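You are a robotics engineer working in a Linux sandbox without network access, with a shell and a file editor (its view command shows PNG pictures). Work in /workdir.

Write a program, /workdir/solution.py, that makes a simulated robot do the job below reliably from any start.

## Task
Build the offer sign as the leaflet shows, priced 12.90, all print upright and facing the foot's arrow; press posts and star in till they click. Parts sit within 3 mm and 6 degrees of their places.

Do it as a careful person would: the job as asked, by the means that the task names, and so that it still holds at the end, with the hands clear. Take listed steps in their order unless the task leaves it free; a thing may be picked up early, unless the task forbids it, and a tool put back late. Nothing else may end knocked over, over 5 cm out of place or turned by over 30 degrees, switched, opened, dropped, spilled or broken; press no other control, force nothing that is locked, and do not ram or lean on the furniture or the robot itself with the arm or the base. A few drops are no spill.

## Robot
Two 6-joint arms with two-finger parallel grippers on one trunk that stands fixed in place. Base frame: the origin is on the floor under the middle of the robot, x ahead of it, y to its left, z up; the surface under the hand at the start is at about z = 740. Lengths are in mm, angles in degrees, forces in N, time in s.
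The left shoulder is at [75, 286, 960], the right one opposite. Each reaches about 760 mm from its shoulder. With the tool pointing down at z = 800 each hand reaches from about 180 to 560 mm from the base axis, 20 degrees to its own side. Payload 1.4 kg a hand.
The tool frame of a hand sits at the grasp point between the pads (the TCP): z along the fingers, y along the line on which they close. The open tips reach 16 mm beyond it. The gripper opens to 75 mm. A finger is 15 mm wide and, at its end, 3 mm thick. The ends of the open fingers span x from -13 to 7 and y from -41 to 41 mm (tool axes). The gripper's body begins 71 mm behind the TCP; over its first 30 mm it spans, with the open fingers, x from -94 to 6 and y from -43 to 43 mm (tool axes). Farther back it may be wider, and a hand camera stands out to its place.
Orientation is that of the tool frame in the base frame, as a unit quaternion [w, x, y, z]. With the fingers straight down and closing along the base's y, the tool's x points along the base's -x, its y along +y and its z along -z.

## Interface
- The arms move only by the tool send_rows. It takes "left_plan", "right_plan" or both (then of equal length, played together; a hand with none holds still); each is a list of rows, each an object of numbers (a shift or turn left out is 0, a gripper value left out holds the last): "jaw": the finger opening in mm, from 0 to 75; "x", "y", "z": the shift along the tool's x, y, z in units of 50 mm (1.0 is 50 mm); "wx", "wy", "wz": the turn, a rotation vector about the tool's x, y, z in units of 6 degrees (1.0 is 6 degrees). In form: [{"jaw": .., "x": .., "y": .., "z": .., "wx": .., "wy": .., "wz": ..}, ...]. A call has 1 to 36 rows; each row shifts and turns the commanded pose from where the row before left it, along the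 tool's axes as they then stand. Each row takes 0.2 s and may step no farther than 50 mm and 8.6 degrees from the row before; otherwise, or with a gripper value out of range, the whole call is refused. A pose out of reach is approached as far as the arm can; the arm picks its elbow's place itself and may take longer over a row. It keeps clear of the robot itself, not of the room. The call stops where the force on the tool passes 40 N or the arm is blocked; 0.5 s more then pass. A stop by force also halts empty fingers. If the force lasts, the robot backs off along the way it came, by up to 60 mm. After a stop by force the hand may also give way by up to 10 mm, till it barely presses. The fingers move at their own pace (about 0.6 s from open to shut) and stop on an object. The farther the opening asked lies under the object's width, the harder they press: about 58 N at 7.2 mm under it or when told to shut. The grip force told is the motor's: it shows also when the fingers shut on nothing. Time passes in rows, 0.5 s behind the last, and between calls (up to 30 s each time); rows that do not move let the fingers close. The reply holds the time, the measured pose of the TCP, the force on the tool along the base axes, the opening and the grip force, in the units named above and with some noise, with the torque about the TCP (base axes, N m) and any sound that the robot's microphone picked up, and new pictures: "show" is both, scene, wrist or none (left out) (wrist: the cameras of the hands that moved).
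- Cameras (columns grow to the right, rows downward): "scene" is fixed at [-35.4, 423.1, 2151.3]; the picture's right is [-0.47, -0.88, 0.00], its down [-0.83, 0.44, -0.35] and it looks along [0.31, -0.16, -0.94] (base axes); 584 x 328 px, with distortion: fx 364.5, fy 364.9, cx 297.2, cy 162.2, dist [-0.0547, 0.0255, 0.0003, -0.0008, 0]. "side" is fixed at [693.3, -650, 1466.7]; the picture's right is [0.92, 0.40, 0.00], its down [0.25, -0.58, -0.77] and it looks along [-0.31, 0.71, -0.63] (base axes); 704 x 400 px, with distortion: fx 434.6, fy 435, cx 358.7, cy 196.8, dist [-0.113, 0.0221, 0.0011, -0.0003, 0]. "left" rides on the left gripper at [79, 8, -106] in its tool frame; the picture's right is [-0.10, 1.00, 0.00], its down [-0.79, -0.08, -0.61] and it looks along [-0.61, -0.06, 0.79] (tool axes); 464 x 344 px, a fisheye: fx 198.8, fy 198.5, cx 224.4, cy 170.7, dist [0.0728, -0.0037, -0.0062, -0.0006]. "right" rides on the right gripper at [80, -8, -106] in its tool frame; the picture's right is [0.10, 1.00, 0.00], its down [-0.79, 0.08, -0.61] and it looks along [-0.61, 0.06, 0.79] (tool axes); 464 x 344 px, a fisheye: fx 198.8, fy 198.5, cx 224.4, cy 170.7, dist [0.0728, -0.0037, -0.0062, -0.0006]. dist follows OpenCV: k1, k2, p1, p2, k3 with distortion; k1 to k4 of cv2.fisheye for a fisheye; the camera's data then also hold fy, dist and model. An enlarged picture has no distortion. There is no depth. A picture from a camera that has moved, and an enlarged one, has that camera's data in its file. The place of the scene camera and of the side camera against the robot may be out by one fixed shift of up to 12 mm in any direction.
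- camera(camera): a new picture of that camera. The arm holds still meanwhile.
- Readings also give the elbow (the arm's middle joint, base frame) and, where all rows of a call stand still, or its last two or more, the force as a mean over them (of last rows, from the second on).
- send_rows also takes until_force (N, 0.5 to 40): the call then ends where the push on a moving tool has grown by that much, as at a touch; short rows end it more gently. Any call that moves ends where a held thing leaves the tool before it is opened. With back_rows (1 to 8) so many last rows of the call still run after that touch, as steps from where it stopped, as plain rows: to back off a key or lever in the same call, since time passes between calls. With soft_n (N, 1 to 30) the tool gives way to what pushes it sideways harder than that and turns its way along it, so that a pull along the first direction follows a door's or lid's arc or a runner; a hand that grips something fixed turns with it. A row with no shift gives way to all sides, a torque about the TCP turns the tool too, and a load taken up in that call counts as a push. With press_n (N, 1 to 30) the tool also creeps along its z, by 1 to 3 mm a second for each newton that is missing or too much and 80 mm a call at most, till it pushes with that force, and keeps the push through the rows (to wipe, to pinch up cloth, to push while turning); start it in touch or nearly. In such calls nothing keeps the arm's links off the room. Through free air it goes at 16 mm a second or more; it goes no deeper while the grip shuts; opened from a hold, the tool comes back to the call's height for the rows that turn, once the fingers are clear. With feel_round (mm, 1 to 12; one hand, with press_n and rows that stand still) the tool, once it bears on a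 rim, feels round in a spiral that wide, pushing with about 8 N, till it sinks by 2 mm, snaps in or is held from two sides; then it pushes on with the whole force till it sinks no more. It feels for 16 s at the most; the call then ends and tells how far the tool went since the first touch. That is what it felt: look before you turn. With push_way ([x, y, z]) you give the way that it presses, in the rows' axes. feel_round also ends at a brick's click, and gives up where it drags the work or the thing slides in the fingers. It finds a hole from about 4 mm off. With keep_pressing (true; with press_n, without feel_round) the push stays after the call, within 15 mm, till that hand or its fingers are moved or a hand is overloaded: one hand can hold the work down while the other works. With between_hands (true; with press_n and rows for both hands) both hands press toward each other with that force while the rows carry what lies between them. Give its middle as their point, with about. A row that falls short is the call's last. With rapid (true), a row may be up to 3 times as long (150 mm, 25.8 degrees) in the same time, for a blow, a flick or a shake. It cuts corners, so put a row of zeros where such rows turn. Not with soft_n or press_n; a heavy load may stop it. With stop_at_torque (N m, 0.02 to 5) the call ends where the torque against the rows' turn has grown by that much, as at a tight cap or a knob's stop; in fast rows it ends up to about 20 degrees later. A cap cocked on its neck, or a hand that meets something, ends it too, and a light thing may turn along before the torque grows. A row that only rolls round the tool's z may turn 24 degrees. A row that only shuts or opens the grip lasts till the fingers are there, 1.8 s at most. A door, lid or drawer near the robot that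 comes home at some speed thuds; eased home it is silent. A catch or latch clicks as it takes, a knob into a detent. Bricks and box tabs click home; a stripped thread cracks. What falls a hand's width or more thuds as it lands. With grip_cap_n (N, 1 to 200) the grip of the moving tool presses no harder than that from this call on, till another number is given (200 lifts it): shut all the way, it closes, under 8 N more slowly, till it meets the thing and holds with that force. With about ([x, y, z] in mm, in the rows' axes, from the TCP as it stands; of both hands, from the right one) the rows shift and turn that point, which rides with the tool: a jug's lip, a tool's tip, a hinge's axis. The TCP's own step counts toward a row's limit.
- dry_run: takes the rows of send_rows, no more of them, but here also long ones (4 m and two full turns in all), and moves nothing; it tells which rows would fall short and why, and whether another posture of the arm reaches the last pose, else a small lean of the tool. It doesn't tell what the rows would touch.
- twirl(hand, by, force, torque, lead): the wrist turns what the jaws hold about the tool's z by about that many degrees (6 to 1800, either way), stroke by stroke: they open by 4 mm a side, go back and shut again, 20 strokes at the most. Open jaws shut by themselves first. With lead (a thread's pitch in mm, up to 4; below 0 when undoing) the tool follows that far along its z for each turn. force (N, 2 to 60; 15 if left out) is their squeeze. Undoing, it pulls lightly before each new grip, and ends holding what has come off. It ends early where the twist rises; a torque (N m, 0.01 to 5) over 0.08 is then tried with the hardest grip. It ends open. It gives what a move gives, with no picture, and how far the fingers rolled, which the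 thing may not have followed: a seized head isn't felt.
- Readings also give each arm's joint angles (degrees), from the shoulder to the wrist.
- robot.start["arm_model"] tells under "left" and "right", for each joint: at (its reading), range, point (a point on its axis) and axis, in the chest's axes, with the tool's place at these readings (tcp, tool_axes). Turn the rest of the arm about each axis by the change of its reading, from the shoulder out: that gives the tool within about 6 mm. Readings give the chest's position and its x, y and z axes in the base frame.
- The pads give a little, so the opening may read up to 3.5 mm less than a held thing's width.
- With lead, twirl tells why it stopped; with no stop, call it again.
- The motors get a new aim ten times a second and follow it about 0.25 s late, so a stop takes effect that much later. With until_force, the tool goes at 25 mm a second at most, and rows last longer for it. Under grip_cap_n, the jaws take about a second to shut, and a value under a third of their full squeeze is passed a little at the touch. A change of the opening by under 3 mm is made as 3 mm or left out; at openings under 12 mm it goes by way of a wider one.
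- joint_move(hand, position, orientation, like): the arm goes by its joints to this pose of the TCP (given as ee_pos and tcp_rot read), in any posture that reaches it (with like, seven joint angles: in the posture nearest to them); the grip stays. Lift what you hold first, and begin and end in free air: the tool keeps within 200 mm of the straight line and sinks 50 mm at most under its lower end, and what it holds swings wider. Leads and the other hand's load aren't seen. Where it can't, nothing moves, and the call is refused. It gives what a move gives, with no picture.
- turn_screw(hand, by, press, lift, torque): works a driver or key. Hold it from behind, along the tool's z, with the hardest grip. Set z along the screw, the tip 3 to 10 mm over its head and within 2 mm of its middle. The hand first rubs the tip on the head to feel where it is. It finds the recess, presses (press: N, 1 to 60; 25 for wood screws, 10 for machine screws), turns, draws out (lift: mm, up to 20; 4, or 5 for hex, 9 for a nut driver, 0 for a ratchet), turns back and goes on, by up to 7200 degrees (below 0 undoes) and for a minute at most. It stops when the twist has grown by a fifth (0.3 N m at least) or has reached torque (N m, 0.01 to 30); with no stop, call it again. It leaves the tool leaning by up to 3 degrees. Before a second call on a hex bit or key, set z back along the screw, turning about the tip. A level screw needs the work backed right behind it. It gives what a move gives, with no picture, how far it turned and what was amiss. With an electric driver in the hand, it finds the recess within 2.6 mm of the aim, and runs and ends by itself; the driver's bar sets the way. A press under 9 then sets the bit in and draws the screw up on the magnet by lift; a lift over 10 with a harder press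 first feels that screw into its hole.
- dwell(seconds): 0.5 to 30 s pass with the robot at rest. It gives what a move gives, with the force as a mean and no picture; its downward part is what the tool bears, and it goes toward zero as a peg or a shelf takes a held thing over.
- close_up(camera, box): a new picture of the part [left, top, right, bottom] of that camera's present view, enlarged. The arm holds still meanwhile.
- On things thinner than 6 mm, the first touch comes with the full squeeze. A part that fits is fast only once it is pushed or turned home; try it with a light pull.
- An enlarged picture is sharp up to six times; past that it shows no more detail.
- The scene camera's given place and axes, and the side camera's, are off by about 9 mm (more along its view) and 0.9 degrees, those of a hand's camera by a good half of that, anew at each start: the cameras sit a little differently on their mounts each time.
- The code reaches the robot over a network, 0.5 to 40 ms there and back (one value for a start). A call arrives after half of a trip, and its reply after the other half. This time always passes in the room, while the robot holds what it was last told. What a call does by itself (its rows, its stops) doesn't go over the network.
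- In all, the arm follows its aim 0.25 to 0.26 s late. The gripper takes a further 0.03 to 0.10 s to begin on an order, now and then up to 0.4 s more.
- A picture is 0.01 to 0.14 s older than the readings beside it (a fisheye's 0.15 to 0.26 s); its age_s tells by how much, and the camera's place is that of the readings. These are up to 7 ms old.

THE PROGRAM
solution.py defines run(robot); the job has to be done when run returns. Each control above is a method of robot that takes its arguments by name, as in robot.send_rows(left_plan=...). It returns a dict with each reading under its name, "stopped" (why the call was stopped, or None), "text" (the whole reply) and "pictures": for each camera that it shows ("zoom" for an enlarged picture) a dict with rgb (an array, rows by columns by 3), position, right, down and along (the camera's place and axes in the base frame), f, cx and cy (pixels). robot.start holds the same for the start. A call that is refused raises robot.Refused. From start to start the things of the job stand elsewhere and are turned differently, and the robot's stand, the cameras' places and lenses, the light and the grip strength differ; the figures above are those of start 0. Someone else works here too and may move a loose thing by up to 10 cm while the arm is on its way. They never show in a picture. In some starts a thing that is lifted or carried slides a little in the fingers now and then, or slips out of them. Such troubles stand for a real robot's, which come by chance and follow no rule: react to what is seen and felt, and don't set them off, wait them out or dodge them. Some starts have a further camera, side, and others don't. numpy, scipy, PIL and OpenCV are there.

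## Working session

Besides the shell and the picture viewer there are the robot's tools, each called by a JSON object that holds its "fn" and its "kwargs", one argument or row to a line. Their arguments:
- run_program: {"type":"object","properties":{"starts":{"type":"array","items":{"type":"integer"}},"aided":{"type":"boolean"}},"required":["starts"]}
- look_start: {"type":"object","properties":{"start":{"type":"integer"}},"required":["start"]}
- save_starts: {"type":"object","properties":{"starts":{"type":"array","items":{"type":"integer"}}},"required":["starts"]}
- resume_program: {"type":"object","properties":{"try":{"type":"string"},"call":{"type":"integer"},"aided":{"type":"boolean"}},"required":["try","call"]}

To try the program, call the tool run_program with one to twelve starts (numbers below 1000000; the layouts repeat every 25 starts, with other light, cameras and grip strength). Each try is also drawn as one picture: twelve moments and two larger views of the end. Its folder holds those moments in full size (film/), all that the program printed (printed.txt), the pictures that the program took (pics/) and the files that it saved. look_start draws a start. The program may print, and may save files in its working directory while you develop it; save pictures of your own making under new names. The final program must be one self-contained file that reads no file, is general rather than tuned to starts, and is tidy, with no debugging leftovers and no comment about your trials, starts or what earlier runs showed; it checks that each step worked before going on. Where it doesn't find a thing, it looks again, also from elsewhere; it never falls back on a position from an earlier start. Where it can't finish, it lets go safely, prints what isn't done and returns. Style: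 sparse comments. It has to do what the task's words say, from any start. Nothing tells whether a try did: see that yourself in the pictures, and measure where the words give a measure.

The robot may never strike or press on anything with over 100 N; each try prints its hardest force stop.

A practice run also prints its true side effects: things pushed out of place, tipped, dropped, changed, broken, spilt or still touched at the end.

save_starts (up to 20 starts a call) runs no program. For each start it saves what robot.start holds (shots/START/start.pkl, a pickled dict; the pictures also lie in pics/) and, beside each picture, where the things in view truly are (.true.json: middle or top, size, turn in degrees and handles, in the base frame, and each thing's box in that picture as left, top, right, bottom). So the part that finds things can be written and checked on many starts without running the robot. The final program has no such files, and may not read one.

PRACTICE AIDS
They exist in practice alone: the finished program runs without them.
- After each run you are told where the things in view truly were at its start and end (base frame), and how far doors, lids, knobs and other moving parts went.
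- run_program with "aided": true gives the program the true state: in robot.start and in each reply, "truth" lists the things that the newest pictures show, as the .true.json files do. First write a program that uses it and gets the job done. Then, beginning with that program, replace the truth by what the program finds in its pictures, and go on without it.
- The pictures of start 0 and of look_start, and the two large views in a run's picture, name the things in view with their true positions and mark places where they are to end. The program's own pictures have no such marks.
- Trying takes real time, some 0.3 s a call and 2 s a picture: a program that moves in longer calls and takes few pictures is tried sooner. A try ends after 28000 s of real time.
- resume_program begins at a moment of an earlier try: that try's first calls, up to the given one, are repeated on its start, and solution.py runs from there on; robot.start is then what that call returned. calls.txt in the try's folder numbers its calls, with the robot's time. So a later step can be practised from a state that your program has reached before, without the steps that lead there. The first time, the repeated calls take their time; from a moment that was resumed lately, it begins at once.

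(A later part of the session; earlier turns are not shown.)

View /workdir/v/a.png

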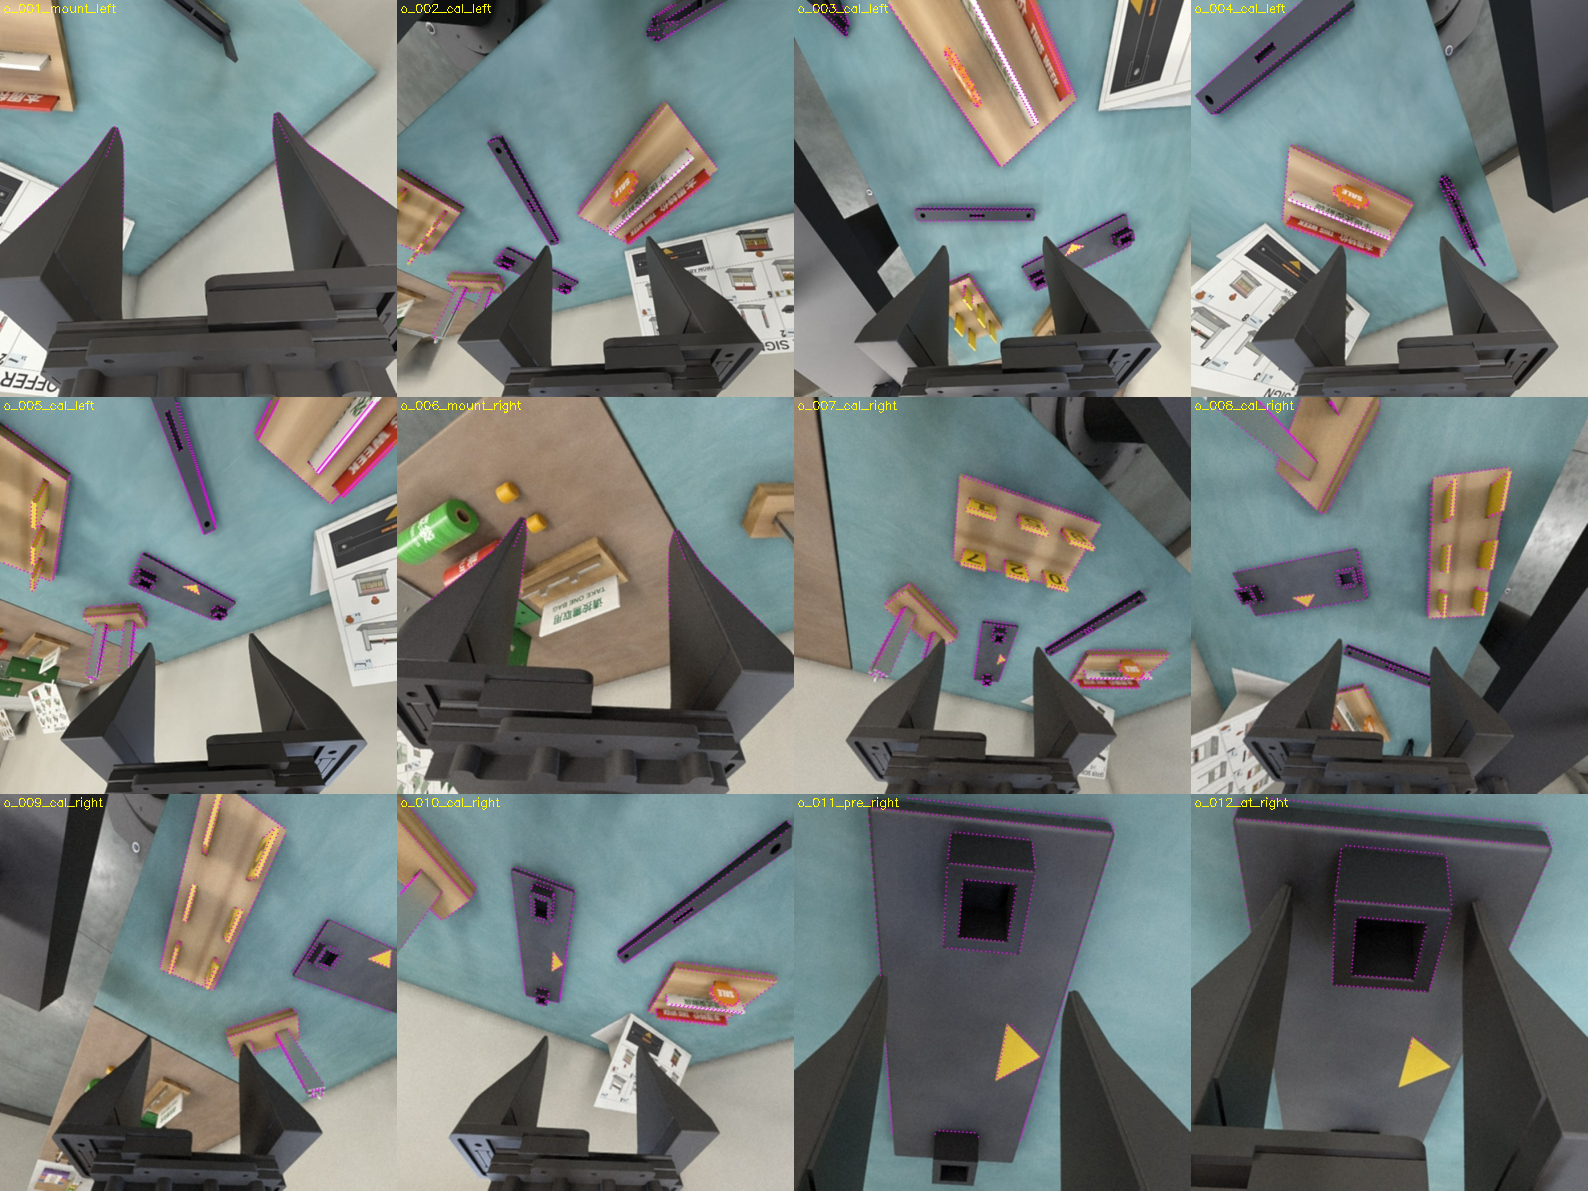

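```bash
cd /workdir; ls; wc -l src/*.py ex/*.py; cat src/a_geom.py src/b_shapes.py
```

```text
an1.py
an2.py
an3.py
an4.py
an5.py
dev.py
ex
meas.py
meas2.py
meas3.py
mk.py
mont.py
pics
runs
shots
solution.py
src
start0
t.py
v
   98 src/a_geom.py
  141 src/b_shapes.py
  258 src/c_fit.py
   25 src/dbg.py
  222 src/e_arm.py
   38 src/exp0.py
  170 src/f_cell.py
   42 src/kin0.py
   30 ex/common.py
   29 ex/e1.py
 1053 total
"""Builds the offer sign with two soft arms, guided by edge models fitted to the hand cameras' pictures."""
import itertools

import cv2
import numpy as np
from scipy.ndimage import maximum_filter1d
from scipy.sparse.csgraph import dijkstra
from scipy.spatial import ConvexHull
from scipy.spatial.distance import cdist
from scipy.spatial.transform import Rotation

# ---------------------------------------------------------------- poses (mm, degrees)

DEG = np.pi / 180
EX, EY, EZ = np.eye(3)
TABLE = 740.0


def rot(v):
    return cv2.Rodrigues(np.asarray(v, float) * DEG)[0]


def rotvec(R):
    v = np.array([R[2, 1] - R[1, 2], R[0, 2] - R[2, 0], R[1, 0] - R[0, 1]]) / 2
    s, c = np.linalg.norm(v), (np.trace(R) - 1) / 2
    if s < 1e-6 and c < 0:
        return cv2.Rodrigues(np.ascontiguousarray(R))[0].ravel() / DEG
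    return v * np.arctan2(s, c) / max(s, 1e-12) / DEG


def pose(p=(0, 0, 0), R=None):
    M = np.eye(4)
    M[:3, 3] = p
    if R is not None:
        M[:3, :3] = R
    return M


def shift(x=0.0, y=0.0, z=0.0):
    return pose((x, y, z))


def turn(x=0.0, y=0.0, z=0.0, about=(0, 0, 0)):
    R = rot((x, y, z))
    return pose(about - R @ np.asarray(about, float), R)


def inv(M):
    return pose(-M[:3, :3].T @ M[:3, 3], M[:3, :3].T)


def apply(M, P):
    return np.asarray(P, float) @ M[:3, :3].T + M[:3, 3]


def step(d):
    return pose(d[:3], rot(d[3:]))


def delta(A, B):
    """B as seen from A: shift and rotation vector."""
    D = inv(A) @ B
    return np.r_[D[:3, 3], rotvec(D[:3, :3])]


def blend(A, B, t):
    return A @ step(delta(A, B) * t)


def flat(x, y, yaw, z=TABLE):
    return pose((x, y, z), rot((0, 0, yaw)))


def yaw_of(M):
    return np.arctan2(M[1, 0], M[0, 0]) / DEG


def tilt_of(M):
    return np.arccos(np.clip(M[2, 2], -1, 1)) / DEG


def wrap(a):
    return (a + 180) % 360 - 180


def norm(v):
    return float(np.linalg.norm(v))


def cross(a, b):
    return a[..., [1, 2, 0]] * b[..., [2, 0, 1]] - a[..., [2, 0, 1]] * b[..., [1, 2, 0]]


def tool(p, yaw=0.0, pitch=0.0, roll=0.0):
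    """Fingers down, the camera toward -x turned by yaw; pitch leans them away from the camera's side."""
    return pose(p, rot((0, 0, yaw)) @ rot((0, -pitch, 0)) @ rot((roll, 0, 0)) @ np.diag([-1.0, 1, -1]))


# ---------------------------------------------------------------- shapes: origin under the middle, print toward -y

class Shape:
    """Convex solids, each with a colour, and the edges that show in a picture."""

    def __init__(self):
        self.planes, self.corners, self.colours, self.edges, self.boxes = [], [], [], [], []

    def solid(self, points, colour=None):
        points = np.array(points, float)
        planes = np.unique(ConvexHull(points).equations.round(5), axis=0)
        self.planes.append(planes)
        self.corners.append(points)
        self.colours.append(colour)
        return self

    def line(self, *points, closed=False):
        points = list(points) + list(points[:1]) * closed
        self.edges += [np.array(pair, float) for pair in zip(points, points[1:])]
        return self

    def rect(self, x0, x1, y0, y1, z):
        return self.line((x0, y0, z), (x1, y0, z), (x1, y1, z), (x0, y1, z), closed=True)

    def ring(self, x, y, z, r):
        return self.line(*[(x + r * np.cos(a), y + r * np.sin(a), z) for a in np.arange(16) * np.pi / 8], closed=True)

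    def bound(self, *limits):
        limits = np.reshape(limits, (3, 2))
        self.boxes.append((limits.mean(1), np.ptp(limits, axis=1) / 2))
        return self

    def block(self, x0, x1, y0, y1, z0, z1, colour=None):
        return self.bound(x0, x1, y0, y1, z0, z1).solid(list(itertools.product((x0, x1), (y0, y1), (z0, z1))), colour)

    def box(self, x0, x1, y0, y1, z0, z1, colour=None, bottom=True):
        self.block(x0, x1, y0, y1, z0, z1, colour).rect(x0, x1, y0, y1, z1)
        if bottom:
            self.rect(x0, x1, y0, y1, z0)
        for x, y in itertools.product((x0, x1), (y0, y1)):
            self.line((x, y, z0), (x, y, z1))
        return self


class Frame:
    """A pose relative to a parent."""

    def __init__(self, name, local, shape=None, parent=None):
        self.name, self.local, self.shape, self.parent = name, local, shape, parent

    @property
    def pose(self):
        return self.local if self.parent is None else self.parent.pose @ self.local

    def chain(self):
        return [self] + (self.parent.chain() if self.parent else [])

    def attach(self, parent):
        self.local = self.pose if parent is None else inv(parent.pose) @ self.pose
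        self.parent = parent



SOCKET_X, SOCKET_TOP, SOCKET_FLOOR = 106.0, 34.0, 12.0
POST_TOP, PIN_TOP = 185.0, 197.0
POCKETS = (-66.4, -24.1, 24.1, 66.4)
STAR_MIDDLE = 47.0


def foot_shape():
    s = Shape().box(-129.6, 129.6, -44.8, 44.8, 0, 11.4, 'dark')
    for x in (-SOCKET_X, SOCKET_X):
        s.box(x - 17.9, x + 17.9, -14.95, 14.95, 11.4, SOCKET_TOP, 'dark').rect(x - 12.35, x + 12.35, -9.4, 9.4, SOCKET_TOP)
    arrow = [(0, -42.7), (26, -19.7), (-26, -19.7)]
    return s.solid([(x, y, z) for x, y in arrow for z in (11, 11.6)], 'yellow').line(*[(x, y, 11.6) for x, y in arrow], closed=True)


def post_shape():
    s = Shape().block(-5.8, 5.8, -3, 3, 0, POST_TOP).block(-12, 12, -9, 9, 0, 22).rect(-12, 12, -9, 9, 0)
    for y in (-1, 1):
        s.block(-12, 12, 3 * y, 9 * y, 0, POST_TOP).rect(-12, 12, 4.55 * y, 9 * y, POST_TOP)
        for x in (-12, 12):
            s.line((x, 9 * y, 0), (x, 9 * y, POST_TOP)).line((x, 3 * y, 22), (x, 3 * y, POST_TOP - 10))
    return s.block(-2.5, 2.5, -2.5, 2.5, POST_TOP, PIN_TOP - 1)


def cassette_shape():
    s = Shape().box(-92, 92, -9, 9, 0, 24, 'dark')
    for x in (-1, 1):
        s.box(87.4 * x, 99.5 * x, -2.5, 2.5, 0, 76, 'dark')
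    for x in POCKETS:
        s.rect(x - 19.65, x + 19.65, -3, 3, 24)
    return s


def rail_shape():
    s = Shape().box(-120, 120, -11, 11, 0, 18, 'dark').rect(-15.5, 15.5, -3.1, 3.1, 18)
    return s.ring(SOCKET_X, 0, 18, 4.7).ring(-SOCKET_X, 0, 18, 4.7)


def star_shape():
    def point(k):
        r = 26 if k % 2 else 34
        return r * np.sin(k * np.pi / 12), STAR_MIDDLE + r * np.cos(k * np.pi / 12)

    s = Shape().block(-15, 15, -2.5, 2.5, 0, STAR_MIDDLE, 'orange').bound(-32, 32, -2.5, 2.5, 20, 80)
    for corners in [range(1, 24, 2)] + [(k - 1, k, k + 1) for k in range(0, 24, 2)]:
        s.solid([(x, y, z) for x, z in map(point, corners) for y in (-2.5, 2.5)], 'orange')
    outline = [point(k) for k in range(-9, 10)] + [(15, 17), (15, 0), (-15, 0), (-15, 17)]
    for y in (-2.5, 2.5):
        s.line(*[(x, y, z) for x, z in outline[:-4]]).line(*[(x, y, z) for x, z in outline[-4:]])
    return s


def plate_shape(length, height, colour):
    return Shape().box(-length / 2, length / 2, -2.5, 2.5, 0, height, colour)


def block_shape(length, width, height):
    return Shape().box(-length / 2, length / 2, -width / 2, width / 2, 0, height, 'wood')


def finger_shape(side):
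    """In the tool's axes, with the pad at y = 0."""
    def points(*P):
        return [(x, y * side, z) for x, y, z in P]

    a, b, c, d = (5, 0, 16), (5, 2.8, 16), (-7.3, 0, 16), (-7.3, 2.8, 16)
    kink, outer, inner, bend = (5, 7.3, -10.1), (5.5, 23.6, -50), (5, 3.2, -50), (5, 0, -10.1)
    heel, fin = (-25.9, 0, -10.1), (-45.4, 2.2, -25)
    s = Shape().solid(points(a, b, c, d, kink, bend, heel, (-25.9, 6.3, -10.1)), 'dark')
    s.solid(points(kink, bend, heel, (-25.9, 6.3, -10.1), fin, outer, inner, (-45.4, 4.2, -50), (-45.4, 21.6, -50)), 'dark')
    return s.line(*points(outer, kink, b, a, bend)).line(*points(a, c, heel, fin)).line(*points(b, d, c))


FOOT, POST, CASSETTE, RAIL, STAR = foot_shape(), post_shape(), cassette_shape(), rail_shape(), star_shape()
NAME, HEADER, TILE = plate_shape(199, 42, 'white'), plate_shape(199, 42, 'red'), plate_shape(38, 64, 'yellow')
POST_BLOCK, SLAT_BLOCK, TILE_BLOCK = block_shape(150, 70, 34), block_shape(230, 150, 20), block_shape(210, 105, 22)
FINGERS = finger_shape(1), finger_shape(-1)
PALM = Shape().block(-60, 16, -62, 62, -95, -52, 'dark').block(-75, 0, -38, 38, -180, -95, 'dark')
```

```bash
cd /workdir; cat src/c_fit.py
```

```text
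# ---------------------------------------------------------------- fitting shapes to pictures

COLOURS = [None, 'dark', 'yellow', 'red', 'orange', 'white', 'wood']


def ramp(v, lo, hi):
    return np.clip((v - lo) / (hi - lo), 0, 1)


def colour_masks(rgb):
    """How much each pixel looks like each colour, judged against the teal of the table."""
    smooth = cv2.GaussianBlur(rgb.astype(np.float32), (0, 0), 0.8)
    red, green, blue = np.log(smooth + 10).transpose(2, 0, 1)
    a, b, v = red - green, blue - green, smooth.max(2)
    teal = (a < -0.11) & (a > -0.5) & (np.abs(b) < 0.15) & (v > 55)
    if teal.mean() > 0.04:
        a, b, v = a - np.median(a[teal]) - 0.22, b - np.median(b[teal]) + 0.02, v / np.median(v[teal])
    else:
        v = v / 140
    strong = ramp(-b, 0.45, 0.65)
    return {'table': ramp(-a, 0.11, 0.16) * ramp(b, -0.2, -0.12) * ramp(v, 0.35, 0.5),
            'dark': ramp(-v, -0.85, -0.68) * ramp(b, -0.25, -0.15) * np.maximum(ramp(a, -0.18, -0.12), ramp(-v, -0.5, -0.35)),
            'yellow': strong * ramp(-a, -0.42, -0.3),
            'orange': strong * ramp(a, 0.28, 0.38) * ramp(-a, -0.8, -0.65),
            'red': ramp(a, 0.35, 0.55) * ramp(b, -0.8, -0.6),
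            'wood': ramp(a, 0.06, 0.12) * ramp(-a, -0.42, -0.32) * ramp(-b, 0.12, 0.19) * ramp(b, -0.7, -0.55),
            'white': ramp(a, -0.13, -0.06) * ramp(-a, -0.18, -0.11) * ramp(b, -0.25, -0.17) * ramp(v, 0.6, 0.8)}


class View:
    """An enlarged (pinhole) picture and the frame of the camera that took it."""

    def __init__(self, picture, camera):
        self.rgb, self.camera = np.ascontiguousarray(picture['rgb']), camera
        self.f, self.centre = picture['f'], np.array([picture['cx'], picture['cy']]) - 0.5
        self.size = np.array(self.rgb.shape[1::-1])
        smooth = cv2.GaussianBlur(self.rgb.astype(np.float32), (0, 0), 0.8)
        self.tone = 60 * np.log(smooth + 25)
        self.masks = {}

    def project(self, P):
        d = apply(inv(self.camera.pose), P)
        return d[..., :2] / np.maximum(d[..., 2:], 1e-3) * self.f + self.centre, d[..., 2]

    def rays(self, uv):
        d = np.c_[(uv - self.centre) / self.f, np.ones(len(uv))] @ self.camera.pose[:3, :3].T
        return d / np.linalg.norm(d, axis=1)[:, None]

    def inside(self, uv, margin=2):
        return np.all((uv > margin) & (uv < self.size - 1 - margin), axis=-1)

    def mask(self, colour):
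        if not self.masks:
            self.masks = colour_masks(self.rgb)
        return self.masks[colour]


def sample(image, uv):
    uv = uv.astype(np.float32)
    return cv2.remap(image, uv[..., 0], uv[..., 1], cv2.INTER_LINEAR, borderMode=cv2.BORDER_REPLICATE)


def cast(origin, rays, frames):
    """For each ray: how far it goes, and the frame's number and the colour of the solid that it meets."""
    depth, owner, colour = np.full(len(rays), np.inf), np.full(len(rays), -1), np.zeros(len(rays), int)
    for i, frame in enumerate(frames):
        M = inv(frame.pose)
        o, d = apply(M, origin), rays @ M[:3, :3].T
        for planes, corners, name in zip(frame.shape.planes, frame.shape.corners, frame.shape.colours):
            middle = corners.mean(0)
            off = middle - o
            radius2 = ((corners - middle) ** 2).sum(1).max()
            near = np.flatnonzero(off @ off - np.maximum(d @ off, 0) ** 2 < radius2)
            if not len(near):
                continue
            slope = planes[:, :3] @ d[near].T
            t = -(planes[:, :3] @ o + planes[:, 3])[:, None] / np.where(np.abs(slope) < 1e-9, 1e-9, slope)
            enter, leave = np.where(slope < 0, t, -np.inf).max(0), np.where(slope >= 0, t, np.inf).min(0)
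            hit = (enter < leave - 0.05) & (enter > 0) & (enter < depth[near])
            depth[near[hit]], owner[near[hit]], colour[near[hit]] = enter[hit], i, COLOURS.index(name)
    return depth, owner, colour


class Edges:
    """Points on the visible edges of some frames in one view, with the picture's profile across each."""

    def __init__(self, view, targets, scene, free, gap):
        self.view = view
        eye = view.camera.pose[:3, 3]
        P, D, who = [], [], []
        for i, frame in enumerate(targets):
            ends = apply(frame.pose, frame.shape.edges)
            uv, z = view.project(ends)
            length = np.linalg.norm(ends[:, 1] - ends[:, 0], axis=1)
            pixels = np.where(z.min(1) > 20, np.linalg.norm(uv[:, 1] - uv[:, 0], axis=1), length * view.f / 80)
            count = np.where(pixels > 4, np.clip(np.maximum(pixels / gap, np.minimum(pixels / 5, 4)), 1, 300), 0).astype(int)
            k = np.repeat(np.arange(len(ends)), count)
            t = (np.arange(len(k)) - np.repeat(np.cumsum(count) - count, count) + 0.5) / count[k]
            margin = np.minimum(0.3, 2.5 / np.maximum(pixels[k], 1))
            along = ends[k, 1] - ends[k, 0]
            P.append(ends[k, 0] + (margin + t * (1 - 2 * margin))[:, None] * along)
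            D.append(along / length[k, None])
            who.append(np.full(len(k), i))
        P, D, who = np.concatenate(P), np.concatenate(D), np.concatenate(who)
        uv, z = view.project(P)
        keep = (z > 20) & view.inside(uv, 4)
        P, D, who, uv = P[keep], D[keep], who[keep], uv[keep]
        tangent = view.project(P + 0.1 * D)[0] - uv
        tangent /= np.linalg.norm(tangent, axis=1)[:, None] + 1e-12
        normal = tangent[:, ::-1] * [1, -1]
        rays = view.rays(np.r_[uv, uv - 2 * normal, uv + 2 * normal])
        depth, owner, colour = [a.reshape(3, -1) for a in cast(eye, rays, scene)]
        distance = np.linalg.norm(P - eye, axis=1)
        own = owner == np.array([scene.index(f) for f in targets])[who]
        keep = (depth[0] > distance - 0.7) & np.all(own[1:] | (depth[1:] > distance - 6), axis=0)
        self.P, self.who, self.uv, self.normal, self.tangent = P[keep], who[keep], uv[keep], normal[keep], tangent[keep]
        self.sides = np.where(own[1:], colour[1:], 0)[:, keep]
        self.outside = ~own[1:, keep]
        self.J = self.jacobian(targets, free)

    def jacobian(self, targets, free):
        C = self.view.camera.pose
        d = apply(inv(C), self.P)
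        g = np.c_[self.normal, -(self.normal * d[:, :2]).sum(1) / d[:, 2]] * self.view.f / d[:, 2:] @ C[:3, :3].T
        J = np.zeros((len(g), 6 * len(free)))
        for k, frame in enumerate(free):
            sign = np.array([frame in t.chain() for t in targets], float)[self.who] - (frame in self.view.camera.chain())
            M = frame.pose
            J[:, 6 * k:6 * k + 6] = sign[:, None] * np.c_[g @ M[:3, :3], cross(self.P - M[:3, 3], g) @ M[:3, :3] * DEG]
        return J

    def profile(self, reach):
        """How much each pixel across each point looks like that edge (0 to 1), and the raw contrast there."""
        offsets = np.arange(-reach - 3, reach + 4)
        uv = self.uv[:, None] + offsets[None, :, None] * self.normal[:, None]
        rows = [sample(self.view.tone, uv + t * self.tangent[:, None]) for t in (-2.5, 0, 2.5)]
        mean = sum(rows) / 3
        across = np.linalg.norm(mean[:, 4:-2] - mean[:, 2:-4], axis=2) / 2
        askew = np.linalg.norm(rows[2] - rows[0], axis=2)[:, 3:-3] / 5
        peak = (across >= maximum_filter1d(across, 3, axis=1)) & self.view.inside(uv[:, 3:-3], 1)
        contrast = np.maximum(across - 1.5 * askew, 0)
        score = peak * contrast ** 2 / (contrast ** 2 + 2.5)
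        for index in np.unique(self.sides[self.sides > 0]):
            match = sample(self.view.mask(COLOURS[index]), uv)
            for side, (here, there) in enumerate([(match[:, 1:-5], match[:, 5:-1]), (match[:, 5:-1], match[:, 1:-5])]):
                rows = self.sides[side] == index
                score[rows] *= 0.25 + 0.75 * here[rows]
                rows &= self.outside[1 - side]
                score[rows] *= 1 - 0.4 * there[rows]
        return score, across


class Belief:
    """The joint uncertainty of all frames: a shift and a turn for each, in its own axes."""

    def __init__(self):
        self.frames, self.cov = [], np.zeros((0, 0))

    def slots(self, frames):
        return np.concatenate([6 * self.frames.index(f) + np.arange(6) for f in frames])

    def loosen(self, frame, sigmas, keep=1.0):
        if frame not in self.frames:
            self.frames.append(frame)
            self.cov = np.pad(self.cov, (0, 6))
        k = self.slots([frame])
        self.cov[k] *= keep
        self.cov[:, k] *= keep
        self.cov[k, k] += np.square(sigmas)


class Fit:
    """Moves the frames, within their uncertainty, until the targets' edges lie on the pictures' edges."""

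    def __init__(self, belief, jobs, scene, tries=300):
        self.belief, self.jobs, self.scene = belief, jobs, scene
        involved = [f for view, targets in jobs for t in [view.camera, *targets] for f in t.chain()]
        self.free = [f for f in belief.frames if f in involved]
        k = belief.slots(self.free)
        variance, axes = np.linalg.eigh(belief.cov[np.ix_(k, k)])
        sigma, axes = np.sqrt(variance[variance > 1e-6]), axes[:, variance > 1e-6]
        self.root, self.gain = axes * sigma, belief.cov[:, k] @ axes / sigma
        self.means, self.state = [f.local for f in belief.frames], np.zeros(len(sigma))
        if tries:
            self.search(tries)
        for width in (2.5, 1.5, 1.0):
            self.refine(width)

    def collect(self, gap):
        self.sets = [Edges(view, targets, self.scene, self.free, gap) for view, targets in self.jobs]
        self.targets = [targets[i] for e, (_, targets) in zip(self.sets, self.jobs) for i in e.who]
        return np.concatenate([e.J for e in self.sets]) @ self.root

    def profiles(self, reach):
        return [np.concatenate(a) for a in zip(*[e.profile(reach) for e in self.sets if len(e.P)])]

    def move(self, state):
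        self.state = state
        for frame, mean, d in zip(self.belief.frames, self.means, (self.gain @ state).reshape(-1, 6)):
            frame.local = mean @ step(d)

    def undo(self):
        self.move(0 * self.state)

    def accept(self):
        self.belief.cov = self.belief.cov - self.gain @ (np.eye(len(self.state)) - self.cov) @ self.gain.T

    def search(self, tries):
        J = self.collect(13)
        if len(J) < 6:
            return
        effect, axes = np.linalg.eigh(J.T @ J)
        axes = axes[:, effect >= min(1.0, effect[-1])]
        J = (J @ axes).astype(np.float32)
        reach = int(np.clip(3 * np.percentile(np.linalg.norm(J, axis=1), 85) + 4, 8, 90))
        score = self.profiles(reach)[0]
        x = np.arange(-reach, reach + 1, dtype=np.float32)
        H = np.random.default_rng(0).normal(size=(tries, J.shape[1])) * np.linspace(0, 1.7, tries)[:, None] ** 0.5

        def cells():
            return np.arange(len(J)) * len(x) + np.clip(np.rint(H.astype(np.float32) @ J.T), -reach, reach).astype(int) + reach

        for width, share in ((reach / 6, 1), (reach / 10, 1), (3, 0.3), (2, 0.3), (1.3, 1)):
            width = max(width, 1.3)
            kernel = np.exp(-0.5 * ((x[:, None] - x) / width) ** 2)
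            mass = (score @ kernel).astype(np.float32)
            pull = (((score * x) @ kernel - mass * x) / (mass + 0.3)).astype(np.float32).ravel()
            gain = np.linalg.inv(J.T @ J * (0.125 / width ** 2) + np.eye(J.shape[1]))
            for _ in range(5):
                H = H + (pull[cells()] @ J * (0.25 / width ** 2) - H) @ gain
            merit = np.minimum(mass, 1).ravel()[cells()].sum(1) - 0.7 * (H * H).sum(1)
            H = H[np.argsort(-merit)[:max(1, int(len(H) * share))]]
        self.move(axes @ H[0])

    def refine(self, width, reach=7):
        J = self.collect(8)
        self.cov, self.weights = np.eye(len(self.state)), np.zeros(len(J))
        if not len(J):
            return
        score, across = self.profiles(reach)
        left, right = np.roll(across, 1, axis=1), np.roll(across, -1, axis=1)
        x = np.arange(-reach, reach + 1) + np.clip((right - left) / (2 * (2 * across - left - right) + 1e-9), -0.5, 0.5)
        rows, d = np.arange(len(J)), np.zeros(J.shape[1])
        for _ in range(6):
            miss = x - (J @ d)[:, None]
            likely = score * np.exp(-0.5 * (miss / width) ** 2)
            best = likely.argmax(1)
            self.weights = likely[rows, best]
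            weighted = J.T * self.weights * 0.5
            self.cov = np.linalg.inv(weighted @ J + np.eye(len(d)))
            d = d + self.cov @ (weighted @ miss[rows, best] - self.state - d)
        self.move(self.state + d)

    def support(self, *frames):
        """The share of these frames' edge points that the pictures bear out; next to none if few are in view."""
        w = self.weights[np.array([t in frames for t in self.targets], bool)]
        return float(w.sum() / (len(w) + 4))
```

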